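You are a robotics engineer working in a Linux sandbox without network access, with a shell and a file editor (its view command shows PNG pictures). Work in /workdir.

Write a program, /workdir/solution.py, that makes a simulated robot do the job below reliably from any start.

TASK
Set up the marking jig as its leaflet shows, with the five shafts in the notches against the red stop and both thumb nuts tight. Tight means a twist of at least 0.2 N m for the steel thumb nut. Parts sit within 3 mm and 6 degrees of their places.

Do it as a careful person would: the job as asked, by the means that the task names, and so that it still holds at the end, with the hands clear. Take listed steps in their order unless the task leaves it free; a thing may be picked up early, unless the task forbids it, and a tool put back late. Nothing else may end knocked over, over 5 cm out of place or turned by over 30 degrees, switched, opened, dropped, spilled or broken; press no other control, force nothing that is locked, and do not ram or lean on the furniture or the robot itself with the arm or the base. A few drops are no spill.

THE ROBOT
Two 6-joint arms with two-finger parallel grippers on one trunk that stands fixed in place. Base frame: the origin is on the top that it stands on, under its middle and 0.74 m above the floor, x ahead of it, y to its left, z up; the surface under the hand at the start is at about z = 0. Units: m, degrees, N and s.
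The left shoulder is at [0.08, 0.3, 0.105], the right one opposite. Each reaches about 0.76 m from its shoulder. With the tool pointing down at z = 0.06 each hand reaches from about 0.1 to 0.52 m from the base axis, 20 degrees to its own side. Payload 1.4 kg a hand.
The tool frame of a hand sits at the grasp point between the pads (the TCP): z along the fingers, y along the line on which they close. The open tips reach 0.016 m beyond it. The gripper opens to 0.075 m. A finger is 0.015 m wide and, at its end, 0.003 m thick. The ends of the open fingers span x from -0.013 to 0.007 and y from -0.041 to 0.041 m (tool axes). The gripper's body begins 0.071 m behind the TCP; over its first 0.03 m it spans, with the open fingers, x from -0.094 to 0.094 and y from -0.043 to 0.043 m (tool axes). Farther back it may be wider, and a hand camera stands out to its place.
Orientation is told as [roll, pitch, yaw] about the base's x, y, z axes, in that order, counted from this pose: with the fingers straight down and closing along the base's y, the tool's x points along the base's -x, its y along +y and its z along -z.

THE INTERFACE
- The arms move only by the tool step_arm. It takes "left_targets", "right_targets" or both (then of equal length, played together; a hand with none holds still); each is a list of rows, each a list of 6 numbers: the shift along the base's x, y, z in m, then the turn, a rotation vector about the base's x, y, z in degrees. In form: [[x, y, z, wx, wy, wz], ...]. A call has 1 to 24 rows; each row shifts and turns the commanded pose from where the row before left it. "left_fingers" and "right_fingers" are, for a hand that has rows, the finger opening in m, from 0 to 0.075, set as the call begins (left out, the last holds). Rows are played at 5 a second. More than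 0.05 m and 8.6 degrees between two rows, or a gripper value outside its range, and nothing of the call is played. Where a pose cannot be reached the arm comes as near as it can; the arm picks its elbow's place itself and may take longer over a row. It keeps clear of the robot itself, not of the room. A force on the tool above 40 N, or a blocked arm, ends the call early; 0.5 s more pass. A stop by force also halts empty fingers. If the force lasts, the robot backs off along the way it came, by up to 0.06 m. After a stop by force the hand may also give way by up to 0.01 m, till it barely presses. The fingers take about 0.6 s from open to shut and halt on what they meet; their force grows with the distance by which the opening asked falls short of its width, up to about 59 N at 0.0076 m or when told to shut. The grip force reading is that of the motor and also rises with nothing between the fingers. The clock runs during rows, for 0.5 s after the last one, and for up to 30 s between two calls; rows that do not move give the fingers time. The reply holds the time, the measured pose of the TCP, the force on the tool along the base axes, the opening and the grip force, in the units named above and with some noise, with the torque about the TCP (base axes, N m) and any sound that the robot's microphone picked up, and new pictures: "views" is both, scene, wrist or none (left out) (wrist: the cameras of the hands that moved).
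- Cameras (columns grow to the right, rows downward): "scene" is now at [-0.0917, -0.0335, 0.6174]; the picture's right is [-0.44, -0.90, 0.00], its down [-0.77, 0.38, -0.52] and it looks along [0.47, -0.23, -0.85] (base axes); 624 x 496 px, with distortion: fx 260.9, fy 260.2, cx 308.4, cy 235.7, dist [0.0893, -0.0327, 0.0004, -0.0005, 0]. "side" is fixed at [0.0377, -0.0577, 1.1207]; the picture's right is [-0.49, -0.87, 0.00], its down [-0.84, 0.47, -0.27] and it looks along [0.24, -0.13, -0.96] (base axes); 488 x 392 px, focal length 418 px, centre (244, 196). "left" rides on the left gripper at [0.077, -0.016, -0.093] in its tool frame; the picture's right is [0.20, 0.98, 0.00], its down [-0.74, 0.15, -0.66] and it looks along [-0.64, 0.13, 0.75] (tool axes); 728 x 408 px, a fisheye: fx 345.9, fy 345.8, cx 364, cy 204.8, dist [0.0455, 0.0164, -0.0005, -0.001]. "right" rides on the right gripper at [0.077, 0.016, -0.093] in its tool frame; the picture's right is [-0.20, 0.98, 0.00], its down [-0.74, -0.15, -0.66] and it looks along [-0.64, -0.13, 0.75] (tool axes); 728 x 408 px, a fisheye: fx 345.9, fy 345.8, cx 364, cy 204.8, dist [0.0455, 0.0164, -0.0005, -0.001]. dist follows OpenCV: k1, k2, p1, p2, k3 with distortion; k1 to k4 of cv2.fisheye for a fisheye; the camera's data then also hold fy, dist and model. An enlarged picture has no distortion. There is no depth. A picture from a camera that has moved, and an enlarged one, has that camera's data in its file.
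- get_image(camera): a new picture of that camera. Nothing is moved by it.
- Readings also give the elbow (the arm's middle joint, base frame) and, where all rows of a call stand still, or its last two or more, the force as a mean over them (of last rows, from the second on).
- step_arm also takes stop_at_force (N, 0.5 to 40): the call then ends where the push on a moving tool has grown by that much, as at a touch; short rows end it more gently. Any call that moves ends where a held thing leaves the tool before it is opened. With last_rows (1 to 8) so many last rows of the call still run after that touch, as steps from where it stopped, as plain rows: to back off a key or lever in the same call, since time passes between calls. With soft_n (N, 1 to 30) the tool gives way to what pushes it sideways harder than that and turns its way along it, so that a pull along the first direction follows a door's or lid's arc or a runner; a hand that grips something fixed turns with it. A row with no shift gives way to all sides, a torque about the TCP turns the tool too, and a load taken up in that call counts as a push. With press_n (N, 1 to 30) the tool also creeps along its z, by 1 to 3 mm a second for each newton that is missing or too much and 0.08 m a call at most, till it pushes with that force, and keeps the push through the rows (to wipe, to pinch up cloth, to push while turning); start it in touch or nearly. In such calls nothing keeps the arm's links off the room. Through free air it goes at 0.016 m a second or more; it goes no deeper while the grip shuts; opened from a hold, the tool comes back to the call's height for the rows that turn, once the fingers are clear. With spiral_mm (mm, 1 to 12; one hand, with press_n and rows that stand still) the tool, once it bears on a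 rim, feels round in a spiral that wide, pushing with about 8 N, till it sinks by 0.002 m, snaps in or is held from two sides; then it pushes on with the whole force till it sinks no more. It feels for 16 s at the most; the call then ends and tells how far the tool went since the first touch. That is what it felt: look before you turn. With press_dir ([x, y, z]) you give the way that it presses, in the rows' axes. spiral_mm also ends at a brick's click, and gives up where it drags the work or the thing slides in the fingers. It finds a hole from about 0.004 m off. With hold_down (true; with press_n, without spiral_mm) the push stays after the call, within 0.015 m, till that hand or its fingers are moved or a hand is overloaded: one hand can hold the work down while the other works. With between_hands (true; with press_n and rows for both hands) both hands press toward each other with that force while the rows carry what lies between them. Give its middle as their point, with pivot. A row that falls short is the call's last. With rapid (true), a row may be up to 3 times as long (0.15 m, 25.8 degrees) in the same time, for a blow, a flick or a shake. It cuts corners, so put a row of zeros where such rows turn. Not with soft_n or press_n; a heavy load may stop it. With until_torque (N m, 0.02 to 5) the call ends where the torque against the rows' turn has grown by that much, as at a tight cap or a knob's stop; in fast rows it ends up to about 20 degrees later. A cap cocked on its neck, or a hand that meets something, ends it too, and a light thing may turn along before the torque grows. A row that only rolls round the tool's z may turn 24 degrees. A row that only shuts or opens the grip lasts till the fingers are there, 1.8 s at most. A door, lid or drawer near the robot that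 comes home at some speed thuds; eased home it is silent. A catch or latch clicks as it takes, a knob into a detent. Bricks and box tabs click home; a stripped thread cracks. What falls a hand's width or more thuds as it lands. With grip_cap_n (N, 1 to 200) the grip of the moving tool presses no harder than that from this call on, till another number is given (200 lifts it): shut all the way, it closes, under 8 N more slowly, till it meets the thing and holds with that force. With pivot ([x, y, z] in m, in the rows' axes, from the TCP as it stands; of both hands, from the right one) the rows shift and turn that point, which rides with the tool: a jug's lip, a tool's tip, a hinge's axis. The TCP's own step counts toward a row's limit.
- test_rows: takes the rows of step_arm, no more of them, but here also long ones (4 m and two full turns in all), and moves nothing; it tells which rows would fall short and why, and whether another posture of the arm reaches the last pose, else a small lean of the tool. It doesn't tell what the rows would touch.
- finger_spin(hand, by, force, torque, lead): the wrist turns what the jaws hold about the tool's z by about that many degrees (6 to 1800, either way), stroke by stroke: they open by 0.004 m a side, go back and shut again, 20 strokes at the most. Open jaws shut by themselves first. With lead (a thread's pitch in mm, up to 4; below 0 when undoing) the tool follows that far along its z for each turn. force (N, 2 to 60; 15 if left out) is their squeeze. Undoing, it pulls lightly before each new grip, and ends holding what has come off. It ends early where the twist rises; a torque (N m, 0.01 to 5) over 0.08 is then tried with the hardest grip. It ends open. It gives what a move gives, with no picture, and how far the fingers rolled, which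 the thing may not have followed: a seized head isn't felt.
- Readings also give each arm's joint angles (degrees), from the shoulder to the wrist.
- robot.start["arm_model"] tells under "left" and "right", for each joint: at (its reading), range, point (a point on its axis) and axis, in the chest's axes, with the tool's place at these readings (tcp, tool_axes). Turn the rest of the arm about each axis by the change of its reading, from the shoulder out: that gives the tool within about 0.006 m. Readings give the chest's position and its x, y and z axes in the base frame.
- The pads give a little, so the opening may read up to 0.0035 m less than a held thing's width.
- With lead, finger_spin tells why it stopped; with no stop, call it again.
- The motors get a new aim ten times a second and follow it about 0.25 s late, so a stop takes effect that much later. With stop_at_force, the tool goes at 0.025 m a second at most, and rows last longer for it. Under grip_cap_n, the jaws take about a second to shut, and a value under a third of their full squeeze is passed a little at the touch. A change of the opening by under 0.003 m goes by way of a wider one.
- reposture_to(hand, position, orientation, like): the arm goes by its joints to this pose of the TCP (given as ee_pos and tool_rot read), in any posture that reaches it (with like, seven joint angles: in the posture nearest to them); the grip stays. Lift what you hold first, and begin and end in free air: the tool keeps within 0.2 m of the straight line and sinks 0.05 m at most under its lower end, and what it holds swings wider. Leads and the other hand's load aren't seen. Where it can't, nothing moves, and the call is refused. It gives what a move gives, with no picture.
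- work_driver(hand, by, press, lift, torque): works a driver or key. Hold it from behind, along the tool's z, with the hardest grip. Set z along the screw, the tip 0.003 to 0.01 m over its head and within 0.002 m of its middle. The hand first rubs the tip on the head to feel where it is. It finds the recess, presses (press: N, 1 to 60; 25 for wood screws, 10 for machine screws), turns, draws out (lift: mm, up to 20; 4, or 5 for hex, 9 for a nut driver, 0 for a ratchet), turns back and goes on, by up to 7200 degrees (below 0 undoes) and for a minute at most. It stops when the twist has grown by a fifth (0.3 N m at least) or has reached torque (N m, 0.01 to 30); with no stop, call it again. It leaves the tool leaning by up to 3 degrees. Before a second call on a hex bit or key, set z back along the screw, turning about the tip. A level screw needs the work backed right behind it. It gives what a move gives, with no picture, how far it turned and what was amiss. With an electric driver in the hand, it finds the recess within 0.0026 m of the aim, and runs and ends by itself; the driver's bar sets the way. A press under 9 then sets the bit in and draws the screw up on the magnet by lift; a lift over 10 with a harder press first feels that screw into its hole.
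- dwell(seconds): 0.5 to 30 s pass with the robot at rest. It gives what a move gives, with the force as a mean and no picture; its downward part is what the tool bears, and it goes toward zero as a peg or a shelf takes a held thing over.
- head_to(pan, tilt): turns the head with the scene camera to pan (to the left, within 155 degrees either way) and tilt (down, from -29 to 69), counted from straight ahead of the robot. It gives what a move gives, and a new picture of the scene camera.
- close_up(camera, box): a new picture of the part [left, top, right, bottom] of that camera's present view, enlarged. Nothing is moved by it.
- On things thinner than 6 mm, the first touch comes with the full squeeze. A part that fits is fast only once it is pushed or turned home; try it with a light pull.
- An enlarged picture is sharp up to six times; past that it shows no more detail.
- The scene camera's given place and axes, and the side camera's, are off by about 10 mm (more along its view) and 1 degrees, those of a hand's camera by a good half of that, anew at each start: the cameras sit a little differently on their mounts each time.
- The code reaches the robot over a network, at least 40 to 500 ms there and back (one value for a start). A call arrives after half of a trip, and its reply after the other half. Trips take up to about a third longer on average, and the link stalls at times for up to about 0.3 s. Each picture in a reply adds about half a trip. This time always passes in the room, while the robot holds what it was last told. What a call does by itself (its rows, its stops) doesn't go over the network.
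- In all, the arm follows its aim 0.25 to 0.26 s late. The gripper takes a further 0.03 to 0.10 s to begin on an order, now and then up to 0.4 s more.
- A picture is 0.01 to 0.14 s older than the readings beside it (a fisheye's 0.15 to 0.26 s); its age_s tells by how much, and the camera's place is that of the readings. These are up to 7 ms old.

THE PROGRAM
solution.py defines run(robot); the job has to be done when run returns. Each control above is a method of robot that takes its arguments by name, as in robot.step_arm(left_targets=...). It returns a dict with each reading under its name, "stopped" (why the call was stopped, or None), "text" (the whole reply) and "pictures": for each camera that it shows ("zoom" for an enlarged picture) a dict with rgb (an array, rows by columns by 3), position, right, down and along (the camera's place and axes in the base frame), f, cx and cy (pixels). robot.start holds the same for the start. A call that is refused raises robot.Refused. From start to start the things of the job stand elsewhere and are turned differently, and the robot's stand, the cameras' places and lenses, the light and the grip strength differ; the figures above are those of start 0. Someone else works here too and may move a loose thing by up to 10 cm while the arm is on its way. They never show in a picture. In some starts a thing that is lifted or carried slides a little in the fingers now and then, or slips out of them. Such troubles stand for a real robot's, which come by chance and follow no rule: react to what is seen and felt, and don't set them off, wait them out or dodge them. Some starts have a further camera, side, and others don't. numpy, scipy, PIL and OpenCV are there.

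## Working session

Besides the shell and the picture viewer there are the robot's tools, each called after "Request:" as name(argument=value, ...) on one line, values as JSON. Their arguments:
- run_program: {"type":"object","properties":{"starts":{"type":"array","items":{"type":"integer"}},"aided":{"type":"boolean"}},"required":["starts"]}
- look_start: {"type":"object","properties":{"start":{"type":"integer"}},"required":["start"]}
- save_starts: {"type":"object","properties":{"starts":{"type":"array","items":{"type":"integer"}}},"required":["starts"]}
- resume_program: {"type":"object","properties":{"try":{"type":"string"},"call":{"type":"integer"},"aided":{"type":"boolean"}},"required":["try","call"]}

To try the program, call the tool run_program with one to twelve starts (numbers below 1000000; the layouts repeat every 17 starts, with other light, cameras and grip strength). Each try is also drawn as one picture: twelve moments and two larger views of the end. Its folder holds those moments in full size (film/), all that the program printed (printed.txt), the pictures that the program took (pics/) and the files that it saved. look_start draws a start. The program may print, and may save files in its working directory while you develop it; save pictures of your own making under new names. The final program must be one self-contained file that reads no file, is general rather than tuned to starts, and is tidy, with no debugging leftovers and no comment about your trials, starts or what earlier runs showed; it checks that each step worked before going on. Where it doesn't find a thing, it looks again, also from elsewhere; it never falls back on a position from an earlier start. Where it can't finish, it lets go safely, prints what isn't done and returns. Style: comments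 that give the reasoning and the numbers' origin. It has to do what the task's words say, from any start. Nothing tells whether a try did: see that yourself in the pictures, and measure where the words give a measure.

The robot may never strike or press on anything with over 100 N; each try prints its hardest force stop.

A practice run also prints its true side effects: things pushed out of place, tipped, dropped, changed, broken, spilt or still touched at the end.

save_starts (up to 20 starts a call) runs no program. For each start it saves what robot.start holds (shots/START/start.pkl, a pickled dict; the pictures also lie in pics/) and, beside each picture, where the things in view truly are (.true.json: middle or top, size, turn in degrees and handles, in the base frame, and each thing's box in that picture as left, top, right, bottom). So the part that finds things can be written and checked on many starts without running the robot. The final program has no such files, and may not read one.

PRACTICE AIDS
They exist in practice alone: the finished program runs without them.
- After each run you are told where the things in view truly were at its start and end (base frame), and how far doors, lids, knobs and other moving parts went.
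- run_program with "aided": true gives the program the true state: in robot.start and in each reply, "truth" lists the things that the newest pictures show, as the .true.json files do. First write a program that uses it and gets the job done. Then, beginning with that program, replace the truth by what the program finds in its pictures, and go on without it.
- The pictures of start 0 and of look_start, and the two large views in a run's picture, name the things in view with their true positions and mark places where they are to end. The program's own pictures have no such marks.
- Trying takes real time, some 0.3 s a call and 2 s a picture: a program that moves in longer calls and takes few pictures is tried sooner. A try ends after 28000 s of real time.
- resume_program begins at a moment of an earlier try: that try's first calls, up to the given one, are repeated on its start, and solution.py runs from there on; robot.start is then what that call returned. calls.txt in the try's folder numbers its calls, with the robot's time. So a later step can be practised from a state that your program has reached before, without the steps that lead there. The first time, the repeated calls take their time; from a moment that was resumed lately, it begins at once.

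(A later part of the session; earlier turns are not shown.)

```bash
cd /workdir && ls && wc -l src/*.py && cat src/a_geom.py src/b_shape.py
```

```text
__pycache__
all_src.py
dat.py
data
dev.py
devrun.py
e0.pkl
ea.pkl
eb.pkl
ed.py
ex.pkl
f1.pkl
f2.pkl
fing.pkl
fing.py
fing2.py
kin.py
lg.sh
lib.py
montage.py
o1.txt
o2.txt
old
ortho1.py
parshapes.py
pics
runs
s1.txt
s2.txt
shots
show.py
sol_main.py
solution.py
src
start0
t1.py
t10.py
t11.py
t12.py
t13.py
t14.py
t15.py
t16.py
t17.py
t18.py
t19.py
t2.py
t20.py
t21.py
t3.py
t4.py
t5.py
t6.py
t7.py
t8.py
t9.py
v
   92 src/a_geom.py
  149 src/b_shape.py
   83 src/c_shapes.py
  124 src/d_belief.py
  276 src/e_view.py
   54 src/f_arm.py
  219 src/g_rig.py
  296 src/h_bench.py
  176 src/i_plan.py
   80 src/j_move.py
  190 src/k_job.py
 1739 total
import functools
import itertools
from typing import NamedTuple

import cv2
import numpy as np
from scipy import ndimage
from scipy.spatial import ConvexHull
from scipy.spatial.transform import Rotation

MM = 0.001
DEG = np.pi / 180
X, Y, Z = np.eye(3)


# ---------------------------------------------------------------------------
# Poses: 4 x 4 matrices. A twist is a shift and a rotation vector in base axes,
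# the turn taken about the pose's own origin, just as in a row of step_arm.
# ---------------------------------------------------------------------------

def unit(v):
    return v / (np.linalg.norm(v, axis=-1, keepdims=True) + 1e-12)


def turn(vector):
    return cv2.Rodrigues(np.asarray(vector, float))[0]


def turn_vector(R):
    return Rotation.from_matrix(R).as_rotvec()


def turn_between(a, b):
    """The least rotation that takes the unit vector a to b."""
    axis = np.cross(a, b)
    if np.linalg.norm(axis) < 1e-9:
        axis = np.cross(a, X if abs(a[0]) < 0.9 else Y)
    return turn(unit(axis) * np.arccos(np.clip(a @ b, -1, 1)))


def pose(p=(0, 0, 0), R=np.eye(3)):
    T = np.eye(4)
    T[:3, :3], T[:3, 3] = R, p
    return T


def inverse(T):
    return pose(-T[:3, :3].T @ T[:3, 3], T[:3, :3].T)


def apply(T, points):
    """The points under one pose, or under each of a stack of poses."""
    if T.ndim > 2:
        return points @ T[..., :3, :3].swapaxes(-1, -2) + T[..., None, :3, 3]
    return points @ T[:3, :3].T + T[:3, 3]


def twisted(T, twist):
    return pose(T[:3, 3] + twist[:3], turn(twist[3:]) @ T[:3, :3])


def shifted(T, shift):
    T = T.copy()
    T[..., :3, 3] += shift
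    return T


def turned(axis, angle):
    """Poses that turn about the x, y or z axis (0, 1, 2) by each angle."""
    T = np.tile(np.eye(4), (*np.shape(angle), 1, 1))
    a, b = (axis + 1) % 3, (axis + 2) % 3
    T[..., a, a] = T[..., b, b] = np.cos(angle)
    T[..., b, a], T[..., a, b] = np.sin(angle), -np.sin(angle)
    return T


def twist_to(A, B):
    return np.r_[B[:3, 3] - A[:3, 3], turn_vector(B[:3, :3] @ A[:3, :3].T)]


def spread(shift, angle, axes=np.eye(3)):
    """Covariance of a twist from its deviations (mm, degrees) along the given axes."""
    sigma = np.r_[np.ones(3) * shift * MM, np.ones(3) * angle * DEG]
    A = np.kron(np.eye(2), axes)
    return A @ np.diag(sigma ** 2) @ A.T


def carry_over(R, lever):
    """Takes a twist in the axes R to base axes, and to a point that lies lever away."""
    A = np.kron(np.eye(2), R)
    A[:3, 3:] = np.cross(R.T, lever).T
    return A


# ---------------------------------------------------------------------------
# Shapes: convex solids (what hides and what is in the way) and the edges that
# a camera sees on them. Sizes are given in mm.
# ---------------------------------------------------------------------------

class Shape:
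    FACES = 14    # every solid is padded to this many planes, so that they stack
    STEP = 1.5    # mm between two samples of an edge

    def __init__(self):
        self.planes = np.zeros((0, self.FACES, 4))
        self.corners = []                 # of each solid
        self.points = np.zeros((0, 3))    # edge samples ...
        self.tangents = np.zeros((0, 3))  # ... and the way the edge runs there
        self.runs = np.zeros(0, int)      # ... and which edge it is
        self.barrels = []                 # upright cylinders: their outline depends on the view

    def solid(self, corners):
        corners = np.array(corners, float) * MM
        planes = ConvexHull(corners).equations
        planes = planes[np.unique(planes.round(6), axis=0, return_index=True)[1]]
        planes = planes[np.arange(self.FACES) % len(planes)]
        self.planes = np.concatenate([self.planes, planes[None]])
        self.corners.append(corners)
        return self

    def edge(self, points, tangents):
        self.runs = np.r_[self.runs, np.full(len(points), self.runs.max(initial=-1) + 1)]
        self.points = np.vstack([self.points, points * MM])
        self.tangents = np.vstack([self.tangents, tangents])
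        return self

    def line(self, *path):
        for a, b in itertools.pairwise(np.array(path, float)):
            count = int(np.linalg.norm(b - a) / self.STEP + 0.37) or 1
            share = (np.arange(count)[:, None] + 0.5) / count
            self.edge(a + share * (b - a), np.tile(unit(b - a), (count, 1)))
        return self

    def ring(self, x, y, z, radius):
        angle = np.linspace(0, 2 * np.pi, 12 + 4 * int(radius * 0.77), endpoint=False)
        out = np.c_[np.cos(angle), np.sin(angle), 0 * angle]
        for half in np.split(out, 2):
            self.edge([x, y, z] + radius * half, np.cross(Z, half))
        return self

    def block(self, xs, ys, zs):
        return self.solid(list(itertools.product(xs, ys, zs)))

    def prism(self, outline, y0, y1):
        """The edges of an x-z outline drawn out from y0 to y1."""
        for y in (y0, y1):
            self.line(*[(x, y, z) for x, z in outline + outline[:1]])
        for x, z in outline:
            self.line((x, y0, z), (x, y1, z))
        return self

    def box(self, length, width, z0, z1):
        x, y = length / 2, width / 2
        self.prism([(-x, z0), (x, z0), (x, z1), (-x, z1)], -y, y)
        return self.block((-x, x), (-y, y), (z0, z1))

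    def rod(self, x, y, z0, z1, radius, bevels=(0, 0)):
        """An upright cylinder; a bevel of None leaves that end without an edge."""
        low, high = (bevel or 0 for bevel in bevels)
        self.barrels.append(np.array([x, y, z0 + low, z1 - high, radius]) * MM)
        for z, bevel, inward in ((z0, bevels[0], 1), (z1, bevels[1], -1)):
            if bevel is not None:
                self.ring(x, y, z + inward * bevel, radius)
        angle = np.arange(12) * np.pi / 6
        return self.solid([(x + radius * np.cos(a), y + radius * np.sin(a), z)
                           for a in angle for z in (z0, z1)])

    def comb(self, length, y0, y1, z0, z1, notch):
        """A bar with five V notches, each as deep as it is half wide."""
        feet = [-length / 2, *NOTCHES, length / 2]
        outline = [(feet[-1], z0), (feet[0], z0), (feet[0], z1)]
        for x in NOTCHES:
            outline += [(x - notch, z1), (x, z1 - notch), (x + notch, z1)]
        self.prism(outline + [(feet[-1], z1)], y0, y1)
        for a, b in itertools.pairwise(feet):
            tooth = [(x, z) for x, z in outline[1:] + [(feet[-1], z1)] if a <= x <= b]
            self.solid([(x, y, z) for x, z in tooth + [(a, z0), (b, z0)] for y in (y0, y1)])
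        return self

    def outline(self, eye):
        """Points, tangents and runs of all edges for a camera at eye (in the shape's frame)."""
        points, tangents, runs = [self.points], [self.tangents], [self.runs]
        for x, y, z0, z1, radius in self.barrels:
            toward = unit(np.array([eye[0] - x, eye[1] - y, 0]))
            cosine = min(radius / (np.hypot(eye[0] - x, eye[1] - y) + 1e-9), 1)
            count = int((z1 - z0) / MM / self.STEP + 0.37) or 1
            heights = z0 + (np.arange(count)[:, None] + 0.5) / count * (z1 - z0)
            for side in (-1, 1):
                out = cosine * toward + side * np.sqrt(1 - cosine ** 2) * np.array([-toward[1], toward[0], 0])
                points.append([x, y, 0] + radius * out + heights * Z)
                tangents.append(np.tile(Z, (count, 1)))
                runs.append(np.full(count, runs[-1].max(initial=-1) + 1))
        return np.vstack(points), np.vstack(tangents), np.concatenate(runs)

    def hull(self):
        return np.vstack(self.corners)

    def reach(self):
        return np.linalg.norm(self.hull, axis=1).max()

    def core(self):
        """A few points well inside it, its middle among them."""
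        low, high = self.hull.min(0), self.hull.max(0)
        grid = low + (high - low) * np.array(list(itertools.product((0.15, 0.3, 0.5, 0.7, 0.85), repeat=3)))
        grid = grid[self.distance(grid) < 0]
        chosen = [np.linalg.norm(grid - grid.mean(0), axis=1).argmin()]
        for _ in range(8):
            chosen.append(np.linalg.norm(grid[:, None] - grid[chosen], axis=2).min(1).argmax())
        return grid[chosen]

    @functools.cache
    def skin(self, step):
        """The corners, and points about step apart all over the surface."""
        points = []
        for corners in self.corners:
            for triangle in corners[ConvexHull(corners).simplices]:
                count = int(np.ptp(triangle, axis=0).max() / step) + 1
                i, j = np.triu_indices(count + 1)
                points.append(np.c_[i, j - i, count - j] / count @ triangle)
        points = np.vstack(points)
        return np.vstack([self.hull, points[np.unique(np.rint(points / step), axis=0, return_index=True)[1]]])

    def distance(self, points):
        """How far points (in the shape's frame) are from it; below 0 inside."""
        return (self.planes[:, :, :3] @ points.T + self.planes[:, :, 3:]).max(1).min(0)

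    def hides(self, eye, points, skin=0.25 * MM):
        """Whether the sight lines from eye to points pass through it, deeper than skin."""
        normals = self.planes[:, :, :3]
        start = (normals @ eye + self.planes[:, :, 3] + skin)[:, :, None]
        slope = normals @ (points - eye).T + 1e-12
        crossing = -start / slope
        enters = np.where(slope < 0, crossing, 0).max(1)
        leaves = np.where(slope > 0, crossing, 1).min(1)
        return (enters < leaves).any(0)


NOTCHES = (-64, -32, 0, 32, 64)
```

```bash
cd /workdir && cat src/c_shapes.py src/d_belief.py
```

```text
# The sizes were measured by laying these models over enlarged pictures.
HOLES = [(-45, 53), (45, 53)]
STUDS = [(-104, -5), (104, -5)]
PIN_ROWS = (19, -29)
BOARD_HOLES = list(itertools.product((-58, 58), (-28, 28)))
PLATE_TOP, STUD_TOP = 14, 66


def plate_shape():
    shape = Shape().box(244, 134, 0.7, PLATE_TOP)
    for x, y in HOLES:
        shape.ring(x, y, PLATE_TOP, 6).ring(x, y, PLATE_TOP, 4.1)
    for x, y in itertools.product((-81, 81), PIN_ROWS):
        shape.rod(x, y, PLATE_TOP, 26.5, 3, (None, 1.5))
    for x, y in STUDS:
        shape.rod(x, y, PLATE_TOP, STUD_TOP, 3.9, (None, 2))
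    return shape


def board_shape():
    """It has holes for the dowels at one end and pegs at the other; room is left for pegs at both."""
    shape = Shape().box(168, 104, 0.7, 14)
    for y in (-28, 28):
        shape.rod(0, y, 14, 21.5, 3.4, (None, 0))
    for x, y in BOARD_HOLES:
        shape.block((x - 2.5, x + 2.5), (y - 2.5, y + 2.5), (14, 21))
    return shape


def leaflet_shape():
    """An A3 sheet that leans back by 30 degrees from its lower edge, with a frame printed 8.4 mm inside."""
    section = [(0, 0), (0, 2), (148, 259), (152, 257), (152, 0)]
    shape = Shape().solid([(x, y, z) for x, z in section for y in (-210, 210)])
    for inset in (0, 8.4):
        corners = [(297, 210 - inset), (inset, 210 - inset), (inset, inset - 210), (297, inset - 210)]
        shape.line(*[(0.5 * up, y, 2.1 + 0.866 * up) for up, y in corners])
    return shape


@functools.cache
def fingers_shape(opening):
    """Two pointed wedges, so many mm apart. Their far sides (-x) flare out toward the motor."""
    sections = [(15.8, -4.3, 2.8), (1.7, -16.6, 5.3), (-11.4, -26, 7.6), (-47.8, -51, 22.8), (-62, -60, 25)]
    seen = [(-16.6, 0, 1.7), (-4.3, 0, 15.6), (6.6, 0, 15.8), (6.6, 2.8, 15.8), (6.7, 7.6, -11.4),
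            (6.8, 22.8, -47.8)]
    shape = Shape()
    for side in (-1, 1):
        shape.line(*[(x, side * (y + opening / 2), z) for x, y, z in seen])
        for pair in itertools.pairwise(sections):
            shape.solid([(x, side * (y + opening / 2), z) for z, far, thick in pair
                         for x, y in itertools.product((far, 6.7), (0, thick))])
    return shape


SHAPES = {
    "plate": plate_shape(),
    "board": board_shape(),
    "rack": Shape().box(168, 78, 0.7, 4).comb(168, 30, 38, 4, 17.5, 6).comb(168, -38, -30, 4, 17.5, 6),
    "stop": Shape().box(160, 15, -14, 14),
    "rail": Shape().comb(180, -8, 8, -11, 11, 7).ring(-81, 0, 11, 4.2).ring(81, 0, 11, 4.2),
    "bar": Shape().box(232, 20, -6, 6),
    "shaft": Shape().rod(0, 0, -50, 50, 6, (1, 1)),
    "dowel": Shape().rod(0, 0, -17, 17, 4, (1, 1)),
    "sleeve": Shape().rod(0, 0, -15.5, 15.5, 9, (0.4, 0.4)),
    "nut": Shape().rod(0, 0, -1.5, 9.5, 13).rod(0, 0, -9.5, -1.5, 7.5),
    "leaflet": leaflet_shape(),
    # The robot's own parts, rounded up.
    "palm": Shape().block((-96, 8), (-45, 45), (-200, -66)),
    "camera": Shape().block((8, 96), (-42, 42), (-125, -69)),
    "foot": Shape().block((-38, 38), (-104, 104), (0, 2)),
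    "turret": Shape().block((-42, 48), (-36, 36), (0, 136)),
    "upper arm": Shape().block((-32, 32), (-36, 36), (-30, 300)),
    "mast": Shape().rod(12, 0, 0, 25, 54).solid(
        [(x + dx, y, z) for x, z in ((10, 25), (-90, 450)) for dx in (-32, 32) for y in (-32, 32)]),
}
for end, face in itertools.product((-1, 1), repeat=2):
    SHAPES["stop"].ring(45 * end, 0, 14 * face, 4.5)
    SHAPES["bar"].ring(104 * end, 0, 6 * face, 5)
for face in (-1, 1):
    SHAPES["sleeve"].ring(0, 0, 15.5 * face, 4.6)
    SHAPES["nut"].ring(0, 0, 9.5 * face, 5)


# ---------------------------------------------------------------------------
# Belief: one Kalman filter over the poses of all things and over the errors of
# the head and the arms. A picture tells where a thing is from a camera; the
# filter shares that out, so every look also calibrates the arm that took it.
# ---------------------------------------------------------------------------

class Belief:
    SIZE = 240    # room for two arms, the head and some thirty things

    def __init__(self):
        self.P = np.zeros((self.SIZE, self.SIZE))
        self.members = []

    def enrol(self, member, doubt):
        """Gives member this covariance, and no ties to what was known before."""
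        if member not in self.members:
            taken = [i for other in self.members for i in other.slots]
            member.slots = np.setdiff1d(np.arange(self.SIZE), taken)[:len(doubt)]
            self.members.append(member)
        self.P[member.slots] = self.P[:, member.slots] = 0
        self.loosen(member, doubt)

    def drop(self, member):
        self.members.remove(member)

    def loosen(self, member, doubt):
        self.P[np.ix_(member.slots, member.slots)] += doubt

    def rehang(self, body, parent, doubt):
        """From now on body rides on parent (None: the bench), give or take doubt (base axes)."""
        T, motion = body.T, body.motion(body.at)
        if parent:
            motion = motion - parent.motion(body.at)
        body.parent, body.T = parent, T
        into = carry_over(body.frame[:3, :3].T, np.zeros(3))
        change = np.eye(self.SIZE)
        change[body.slots] = into @ motion
        self.P = change @ self.P @ change.T
        self.loosen(body, into @ doubt @ into.T)

    def between(self, body, carrier):
        """The covariance of body's pose as carrier has it."""
        link = body.motion(body.at) - carrier.motion(body.at)
        return link @ self.P @ link.T

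    def learn(self, body, carrier, twist, before, after):
        """Takes in that body lies twist off, with its covariance down from before to after."""
        link = body.motion(body.at) - carrier.motion(body.at)
        gain = self.P @ link.T @ np.linalg.inv(before)
        self.P -= gain @ (before - after) @ gain.T
        self.P = (self.P + self.P.T) / 2
        change = gain @ twist
        for member in self.members:
            member.nudge(change[member.slots])


class Body:
    """A thing with a shape. It stands on the bench or rides on a parent: a hand or another body."""

    def __init__(self, kind, T, parent=None):
        self.kind, self.shape, self.parent = kind, SHAPES[kind], parent
        self.T, self.slots = T, None

    @property
    def frame(self):
        return self.parent.T if self.parent else np.eye(4)

    @property
    def T(self):
        return self.frame @ self.local

    @T.setter
    def T(self, T):
        self.local = inverse(self.frame) @ T

    @property
    def at(self):
        return self.T[:3, 3]

    def nudge(self, change):
        self.local = twisted(self.local, change)

    def motion(self, point):
        """The twist that each of the filter's numbers gives to this body, taken at point."""
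        motion = self.parent.motion(point) if self.parent else np.zeros((6, Belief.SIZE))
        motion[:, self.slots] += carry_over(self.frame[:3, :3], point - self.at)
        return motion


class Solid(NamedTuple):
    """A part of the robot: it hides things and is in the way, but is not looked for."""
    shape: Shape
    T: np.ndarray


class Carrier:
    """What a camera rides on. update() sets its true pose T, and the basis: how T moves with its errors."""

    def __init__(self, belief, sigmas):
        self.belief, self.errors = belief, np.zeros(len(sigmas))
        self.T, self.basis = np.eye(4), np.zeros((6, len(sigmas)))
        belief.enrol(self, np.diag(np.square(sigmas)))

    def update(self):
        raise NotImplementedError

    def nudge(self, change):
        self.errors += change
        self.update()

    def motion(self, point):
        motion = np.zeros((6, Belief.SIZE))
        motion[:, self.slots] = carry_over(np.eye(3), point - self.T[:3, 3]) @ self.basis
        return motion

    def forget(self, share, sigmas):
        """The last errors (as many as sigmas) belong to one posture: a move loses a share of them."""
        slots, kept = self.slots[-len(sigmas):], np.sqrt(1 - share)
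        self.errors[-len(sigmas):] *= kept
        self.belief.P[slots] *= kept
        self.belief.P[:, slots] *= kept
        self.belief.P[slots, slots] += share * np.square(sigmas)
```

```bash
cd /workdir && cat src/e_view.py src/f_arm.py
```

```text
# ---------------------------------------------------------------------------
# Seeing: the edges of a shape are laid over a picture and drawn to its edges.
# ---------------------------------------------------------------------------

def camera_pose(picture):
    u, _, v = np.linalg.svd(np.array([picture["right"], picture["down"], picture["along"]]).T)
    return pose(picture["position"], u @ v)


def edge_weight(step):
    """Grain makes steps of about 1 grey level a pixel, the faintest true edges about 4."""
    step = np.maximum(step, 0)
    return step * step / (step * step + 9)


class Sighting(NamedTuple):
    T: np.ndarray         # the pose that fits best
    doubt: np.ndarray     # its covariance
    support: float        # the share of the visible edges that the picture bears out
    count: int            # of edge samples in sight
    surprise: float       # how many deviations it lies from where it was expected

    @property
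    def merit(self):
        return self.support - 0.004 * self.surprise ** 2


class View:
    """An enlarged picture. Its camera sits at mount on the carrier: a hand or the head."""
    TURNS = 12    # edge directions that the search tells apart

    def __init__(self, picture, carrier, mount):
        self.rgb, self.carrier, self.mount = picture["rgb"], carrier, mount
        self.f, self.centre = picture["f"], np.array([picture["cx"], picture["cy"]]) - 0.5
        self.size = np.array(self.rgb.shape[1::-1])
        smooth = cv2.GaussianBlur(self.rgb.astype(np.float32), (0, 0), 0.8)
        # Steel mirrors the bench, so it often differs in hue alone: hue counts double.
        grey = smooth.mean(2, keepdims=True)
        smooth = (2 * smooth - grey) * np.float32(110 / np.percentile(grey[::4, ::4], 70))
        self.slopes = [cv2.Scharr(smooth, -1, *way, scale=1 / 32) for way in ((1, 0), (0, 1))]
        self.maps = {}

    @property
    def T(self):
        return self.carrier.T @ self.mount

    def project(self, points):
        """Pixels and depths of base-frame points."""
        local = apply(inverse(self.T), points)
        depth = np.maximum(local[..., 2:], 1e-4)
        return local[..., :2] / depth * self.f + self.centre, depth[..., 0]

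    def holds(self, pixels, rim=3):
        return ((pixels >= rim) & (pixels <= self.size - 1 - rim)).all(-1)

    def direction(self, normals):
        angle = np.arctan2(normals[..., 1], normals[..., 0])
        return np.rint(angle / np.pi * self.TURNS).astype(int) % self.TURNS

    def edge_maps(self, reach):
        """For each direction, how strong an edge lies within about reach pixels (0 to 255)."""
        if 0 not in self.maps:
            du, dv = self.slopes
            uu, uv, vv = (np.einsum("ijk,ijk->ij", a, b) for a, b in ((du, du), (du, dv), (dv, dv)))
            self.maps[0] = []
            for angle in np.arange(self.TURNS) * np.pi / self.TURNS:
                c, s = float(np.cos(angle)), float(np.sin(angle))
                across = np.maximum(c * c * uu + 2 * c * s * uv + s * s * vv, 0)
                step = np.sqrt(across) - 1.5 * np.sqrt(np.maximum(uu + vv - across, 0))
                ahead, behind = (cv2.warpAffine(step, np.array([[1, 0, d * c], [0, 1, d * s]]),
                                                step.shape[::-1]) for d in (1, -1))
                crest = step * ((step >= ahead) & (step >= behind))
                self.maps[0].append((255 * edge_weight(crest)).astype(np.uint8))
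        if reach not in self.maps:
            disc = cv2.getStructuringElement(cv2.MORPH_ELLIPSE, (2 * reach - 1,) * 2)
            self.maps[reach] = np.array([cv2.GaussianBlur(cv2.dilate(edges, disc), (0, 0), 0.5 * reach)
                                         for edges in self.maps[0]])
        return self.maps[reach]

    def samples(self, shape, T, others, spacing=4):
        """The edge samples that nothing hides: points, pixels, normals in the picture, votes.

        The samples of one edge share its error, so however long it is, it has at most six
        votes. Else a shaft's sides would outvote its ends.
        """
        eye = self.T[:3, 3]
        points, tangents, runs = shape.outline(apply(inverse(T), eye))
        points, tangents = apply(T, points), tangents @ T[:3, :3].T
        pixels, depth = self.project(points)
        normals = unit(self.project(points + 1e-4 * tangents)[0] - pixels)[:, ::-1] * [1, -1]
        keep = np.flatnonzero(self.holds(pixels) & (depth > 0.02))
        for solid, where in [(shape, T)] + [(body.shape, body.T) for body in others]:
            sights = points[keep] - eye
            share = np.clip(sights @ (where[:3, 3] - eye) / (sights ** 2).sum(1), 0, 1)
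            near = np.linalg.norm(eye + share[:, None] * sights - where[:3, 3], axis=1) < solid.reach
            if near.any():
                into = inverse(where)
                near[near] = solid.hides(apply(into, eye), apply(into, points[keep[near]]))
                keep = keep[~near]
        # One sample to each cell and direction, so that far edges count no more than near ones.
        cell = np.c_[pixels[keep] // spacing, self.direction(normals[keep]) // 3] @ [1, 1e4, 1e8]
        keep = keep[np.sort(np.unique(cell, return_index=True)[1])]
        return points[keep], pixels[keep], normals[keep], 1 / (1 + np.bincount(runs[keep])[runs[keep]] / 6)

    def ballot(self, shape, T, others, count):
        """Points, pixels and normals of so many samples, drawn by their votes."""
        *samples, votes = self.samples(shape, T, others)
        some = np.searchsorted(np.cumsum(votes), (np.arange(count) + 0.5) / count * votes.sum())
        return [values[some[:count * (len(votes) > 0)]] for values in samples]

    def score(self, maps, pixels, normals):
        """How well each row of pixels lies on edges with these normals, from 0 to 1."""
        u, v = ((pixels[..., k] + 0.5).clip(0, self.size[k] - 1).astype(np.int32) for k in (0, 1))
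        return maps[self.direction(normals), v, u].mean(-1) / 255

    def match(self, pixels, normals, reach):
        """For each sample the offset along its normal to the likeliest edge, and that edge's weight."""
        span = int(np.ceil(reach)) + 1
        offsets = np.arange(-span, span + 0.1, 0.5)
        where = (pixels[:, None] + offsets[:, None] * normals[:, None]).astype(np.float32)
        du, dv = (cv2.remap(slope, where, None, cv2.INTER_LINEAR) for slope in self.slopes)
        nu, nv = normals[:, None, :1], normals[:, None, 1:]
        step = np.linalg.norm(du * nu + dv * nv, axis=-1) - np.linalg.norm(du * nv - dv * nu, axis=-1)
        before, here, after = step[:, :-2], step[:, 1:-1], step[:, 2:]
        crest = np.where((here >= before) & (here > after), np.maximum(here, 0), 0)
        best = np.arange(len(pixels)), (np.sqrt(crest) * np.exp(-(offsets[1:-1] / reach) ** 2)).argmax(1)
        bend = np.minimum(before[best] - 2 * here[best] + after[best], -1e-6)
        fine = np.clip(0.25 * (before[best] - after[best]) / bend, -0.25, 0.25)
        return offsets[1:-1][best[1]] + fine, edge_weight(crest[best])

    def flow(self, points, origin):
        """How the points' pixels move with a twist about origin: an array of points x 2 x 6."""
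        pixels, depth = self.project(points)
        axes = self.T[:3, :3].T
        slope = (self.f * axes[:2] - (pixels - self.centre)[:, :, None] * axes[2]) / depth[:, None, None]
        return np.concatenate([slope, np.cross((points - origin)[:, None], slope)], axis=2)

    def search(self, shape, T, doubt, others, tries=12000, keep=4):
        """The few poses within three deviations of T at which edges lie best, and their reach."""
        points, _, normals = self.ballot(shape, T, others, 100)
        root = np.linalg.cholesky(doubt)
        # Along the main axes of the edges' motion, a grid as fine as the edge maps are wide.
        flow = np.einsum("nk,nkj->nj", normals, self.flow(points, T[:3, 3]) @ root)
        _, sizes, axes = np.linalg.svd(flow / np.sqrt(len(points)), full_matrices=False)
        if sizes.max(initial=0) < 0.8:
            return [T], 2
        for reach in (2, 3, 4, 6, 9, 14):
            halves = (3 * sizes / reach).astype(int)
            if np.prod(2.0 * halves + 1) < 4 * tries:
                break
        grid = np.indices(2 * halves + 1).reshape(len(halves), -1).T - halves
        steps = grid * reach / np.maximum(sizes, 1e-6) @ axes
        inside = np.linalg.norm(steps, axis=1) <= 3.3
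        grid, steps = grid[inside], steps[inside]
        moves = root[:3].T[:, None] + np.cross(root[3:].T[:, None], points - T[:3, 3])
        pixels = self.project(points + np.tensordot(steps, moves, 1))[0]
        score = self.score(self.edge_maps(reach), pixels, normals) - 0.006 * (steps ** 2).sum(1)
        found = []
        while len(found) < keep and score.max() > -1:
            best = score.argmax()
            found.append(twisted(T, root @ steps[best]))
            score[(np.abs(grid - grid[best]).max(1) <= 2) | (score < score[best] - 0.15)] = -1
        return found, reach

    def refine(self, shape, start, T, doubt, others, reach):
        """Draws the shape from start onto the edges, while doubt holds it toward T."""
        stiffness, found = np.linalg.inv(doubt), start
        for reach in [r for r in (14, 8, 5) if r <= 1.8 * reach] + [3, 2, 2]:
            points, pixels, normals, votes = self.samples(shape, found, others)
            if len(points) < 8:
                return Sighting(T, doubt, 0.0, len(points), 0.0)
            offset, strength = self.match(pixels, normals, reach)
            slope = np.einsum("nk,nkj->nj", normals, self.flow(points, found[:3, 3]))
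            # An edge is seen to 0.3 pixels and modelled to 0.15 mm.
            variance = 0.3 ** 2 + (0.15 * MM * self.f / self.project(points)[1]) ** 2
            weight = 0.6 * strength * votes / variance
            back, change = twist_to(found, T), np.zeros(6)
            for scale in (0.6 * reach, 0.4 * reach, 0.3 * reach):
                miss = offset - slope @ change
                trust = weight / (1 + miss ** 2 / (scale ** 2 + variance)) ** 2
                H = stiffness + slope.T @ (trust[:, None] * slope)
                change = np.linalg.solve(H, stiffness @ back + slope.T @ (trust * offset))
            found = twisted(found, change)
        off = twist_to(T, found)
        support = np.average(strength * np.exp(-((offset - slope @ change) / 1.6) ** 4), weights=votes)
        return Sighting(found, np.linalg.inv(H), float(support), len(points), np.sqrt(off @ stiffness @ off))

    def locate(self, shape, T, doubt, others, **effort):
        """The best Sighting of a shape that is expected at T with covariance doubt."""
        count = len(self.samples(shape, T, others, spacing=6)[0])
        if count < 8:
            return Sighting(T, doubt, 0.0, count, 0.0)
        starts, reach = self.search(shape, T, doubt, others, **effort)
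        return max((self.refine(shape, start, T, doubt, others, reach) for start in starts),
                   key=lambda seen: seen.merit)


class Overview(View):
    """Pictures from one place, redrawn as that of one camera that looks straight down.

    In it a thing looks much the same wherever it lies, so it can be sought by sliding a
    drawing of it about. The pictures' given poses become mounts through into.
    """
    PIXEL = 0.7 * MM
    AREA = np.array([[-0.07, -0.88], [0.70, 0.72]])    # all that the hands can reach

    def __init__(self, pictures, carrier, into):
        cameras = [carrier.T @ into @ camera_pose(picture) for picture in pictures]
        eye = cameras[0][:3, 3]
        down, f = pose(eye, np.array([-Y, -X, -Z]).T), eye[2] / self.PIXEL
        low, high = self.AREA.clip(eye[:2] - 1.5 * eye[2], eye[:2] + 1.5 * eye[2])
        size, centre = ((high - low)[::-1] / self.PIXEL).astype(int), (high - eye[:2])[::-1] / self.PIXEL
        total, weights = 0, 0
        for picture, camera in zip(pictures, cameras):
            lenses = [np.array([[k, 0, u], [0, k, v], [0, 0, 1]]) for k, u, v in
                      ((picture["f"], picture["cx"] - 0.5, picture["cy"] - 0.5), (f, *centre))]
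            warp = lenses[0] @ camera[:3, :3].T @ down[:3, :3] @ np.linalg.inv(lenses[1])
            # A picture weighs the more, the farther from its rim or from the black beyond the lens.
            lit = np.pad(cv2.blur(picture["rgb"], (3, 3)).max(2)[1:-1, 1:-1] > 1, 1).astype(np.uint8)
            tent = (cv2.distanceTransform(lit, cv2.DIST_L2, 3) - 3).clip(1e-3, 60)
            drawn = cv2.warpPerspective(np.dstack([picture["rgb"].astype(np.float32), tent]), warp,
                                        tuple(size.tolist()), flags=cv2.INTER_LINEAR | cv2.WARP_INVERSE_MAP,
                                        borderMode=cv2.BORDER_REPLICATE)
            total, weights = total + drawn[..., :3] * drawn[..., 3:], weights + drawn[..., 3:]
        self.covered = weights[..., 0] > 1
        whole = {"rgb": total / weights, "f": f, "cx": centre[0] + 0.5, "cy": centre[1] + 0.5}
        super().__init__(whole, carrier, inverse(carrier.T) @ down)

    def holds(self, pixels, rim=3):
        return super().holds(pixels, rim) & self.read(self.covered, pixels)

    def read(self, mask, pixels):
        u, v = np.moveaxis(pixels.clip(0, self.size - 1).astype(int), -1, 0)
        return mask[v, u]

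    def ground(self, pixels, height):
        """The points at this height that the pixels show."""
        rays = np.c_[(pixels - self.centre) / self.f, np.ones(len(pixels))] @ self.T[:3, :3].T
        return self.T[:3, 3] + rays * (height - self.T[2, 3]) / rays[:, 2:]

    def shadow(self, solids):
        """The pixels that these bodies cover."""
        mask = np.zeros(self.covered.shape, np.uint8)
        for solid in solids:
            for corners in solid.shape.corners:
                pixels, depths = self.project(apply(solid.T, corners))
                if depths.min() > 0.01:
                    cv2.fillConvexPoly(mask, cv2.convexHull(np.rint(pixels).astype(np.int32)), 1)
        return mask

    def erase(self, pixels, normals):
        """Edges that are accounted for drop out of the further search."""
        maps = self.edge_maps(4)
        for pixel, direction in zip(pixels.astype(int).tolist(), self.direction(normals)):
            for k in (-1, 0, 1):
                cv2.circle(maps[(direction + k) % self.TURNS], pixel, 4, 0, -1)

    def colours(self):
        """Masks by name. Set against the bench's own colour, they hold in any light."""
        red, green, blue = np.log(cv2.GaussianBlur(self.rgb, (0, 0), 1.2) + 4).transpose(2, 0, 1)
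        tones = np.array([red - green, blue - green, green])
        some = tones[:, ::5, ::5][:, self.covered[::5, ::5]]
        greenness = -some[0] - 0.5 * some[1]
        bench = np.median(some[:, greenness > np.percentile(greenness, 65)], axis=1)
        warm, cold, light = tones - bench[:, None, None].astype(np.float32)
        # So measured, the plate is (0.2, 0.1, -0.7), red (1.3, 0), brass (0.4, -0.8), steel (0.2, 0.1).
        other = (np.hypot(warm, cold) > 0.13) & self.covered
        grey = other & (np.abs(warm - 0.25) < 0.3) & (cold > -0.3)
        # What is over 17 cm across is a wall or a leaflet.
        vast = cv2.morphologyEx(other.astype(np.uint8), cv2.MORPH_OPEN, np.ones((243, 243)))
        return {"other": other, "red": other & (warm > 0.8), "brass": other & (cold < -0.5) & (warm < 0.8),
                "dark": grey & (light < -0.3), "steel": grey & (light > -0.3), "pale": grey & (light > 0),
                "vast": vast}


# ---------------------------------------------------------------------------
# The arm's links, from robot.start["arm_model"]. Both arms are alike but for the
# signs of their readings; here the joints are: swivel, shoulder, elbow, wrist
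# pitch, wrist sideways and roll. All is written for stacks of postures.
# ---------------------------------------------------------------------------

DOWN = np.diag([-1.0, 1, -1, 1])    # the tool's axes at roll, pitch, yaw = 0
SHOULDER = np.array([0.020, 0, 0.105])
UPPER_ARM, FOREARM, CRANK = 0.264, np.hypot(0.245, 0.060), np.arctan2(0.060, 0.245)
WRIST_DROP = 0.074                  # from the pitch axis to where the last two axes meet
WRIST = np.array([-0.044, 0, -0.1663])    # that point in the tool's frame: the fingers are cranked
# The joints' ranges. The elbow is kept 26 degrees from straight and the wrist 6 from its stop: at
# full stretch, a few millimetres of error in the reach come to several degrees in these two.
LOWEST = np.array([-145, -70, 40, -84, -80, -117]) * DEG
HIGHEST = np.array([145, 118, 175, 84, 80, 117]) * DEG


class Arm:
    def __init__(self, side):
        self.base = np.array([0.06, 0.3 * side, 0])

    def links(self, q):
        """The poses of the six joints and of the tool."""
        q = np.moveaxis(q, -1, 0)
        joints = [pose(self.base) @ turned(2, q[0])]
        for offset, axis, angle in ((SHOULDER, 1, q[1]), (UPPER_ARM * Z, 1, q[2] - CRANK),
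                                    (FOREARM * Z, 1, q[3] + CRANK - np.pi),
                                    (-WRIST_DROP * Z, 0, q[4]), (0 * Z, 2, q[5])):
            joints.append(joints[-1] @ pose(offset) @ turned(axis, angle))
        return joints + [joints[-1] @ DOWN @ pose(-WRIST)]

    def tool(self, q):
        return self.links(q)[-1]

    def joints(self, T):
        """The posture that puts the tool at T; out of reach, the elbow comes out straight."""
        wrist = T[..., :3, :3] @ WRIST + T[..., :3, 3] - self.base
        swivel = np.arctan2(wrist[..., 1], wrist[..., 0])
        R = turned(2, -swivel) @ T @ DOWN
        pitch, roll = np.arctan2(R[..., 0, 2], R[..., 2, 2]), np.arctan2(R[..., 1, 0], R[..., 1, 1])
        out = np.hypot(wrist[..., 0], wrist[..., 1]) + WRIST_DROP * np.sin(pitch) - SHOULDER[0]
        up = wrist[..., 2] + WRIST_DROP * np.cos(pitch) - SHOULDER[2]
        cosine = (out ** 2 + up ** 2 - UPPER_ARM ** 2 - FOREARM ** 2) / (2 * UPPER_ARM * FOREARM)
        bend = np.arccos(np.clip(cosine, -1, 1))
        shoulder = np.arctan2(out, up) - np.arctan2(FOREARM * np.sin(bend), UPPER_ARM + FOREARM * np.cos(bend))
        return np.stack([swivel, shoulder, bend + CRANK, pitch - shoulder - bend - CRANK + np.pi,
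                         np.arcsin(np.clip(-R[..., 1, 2], -1, 1)), roll], axis=-1)

    def jacobian(self, q):
        *joints, tool = self.links(q)
        axes = np.array([T[:3, axis] for T, axis in zip(joints, (2, 1, 1, 1, 0, 2))])
        return np.c_[np.cross(axes, tool[:3, 3] - np.array(joints)[:, :3, 3]), axes].T
```

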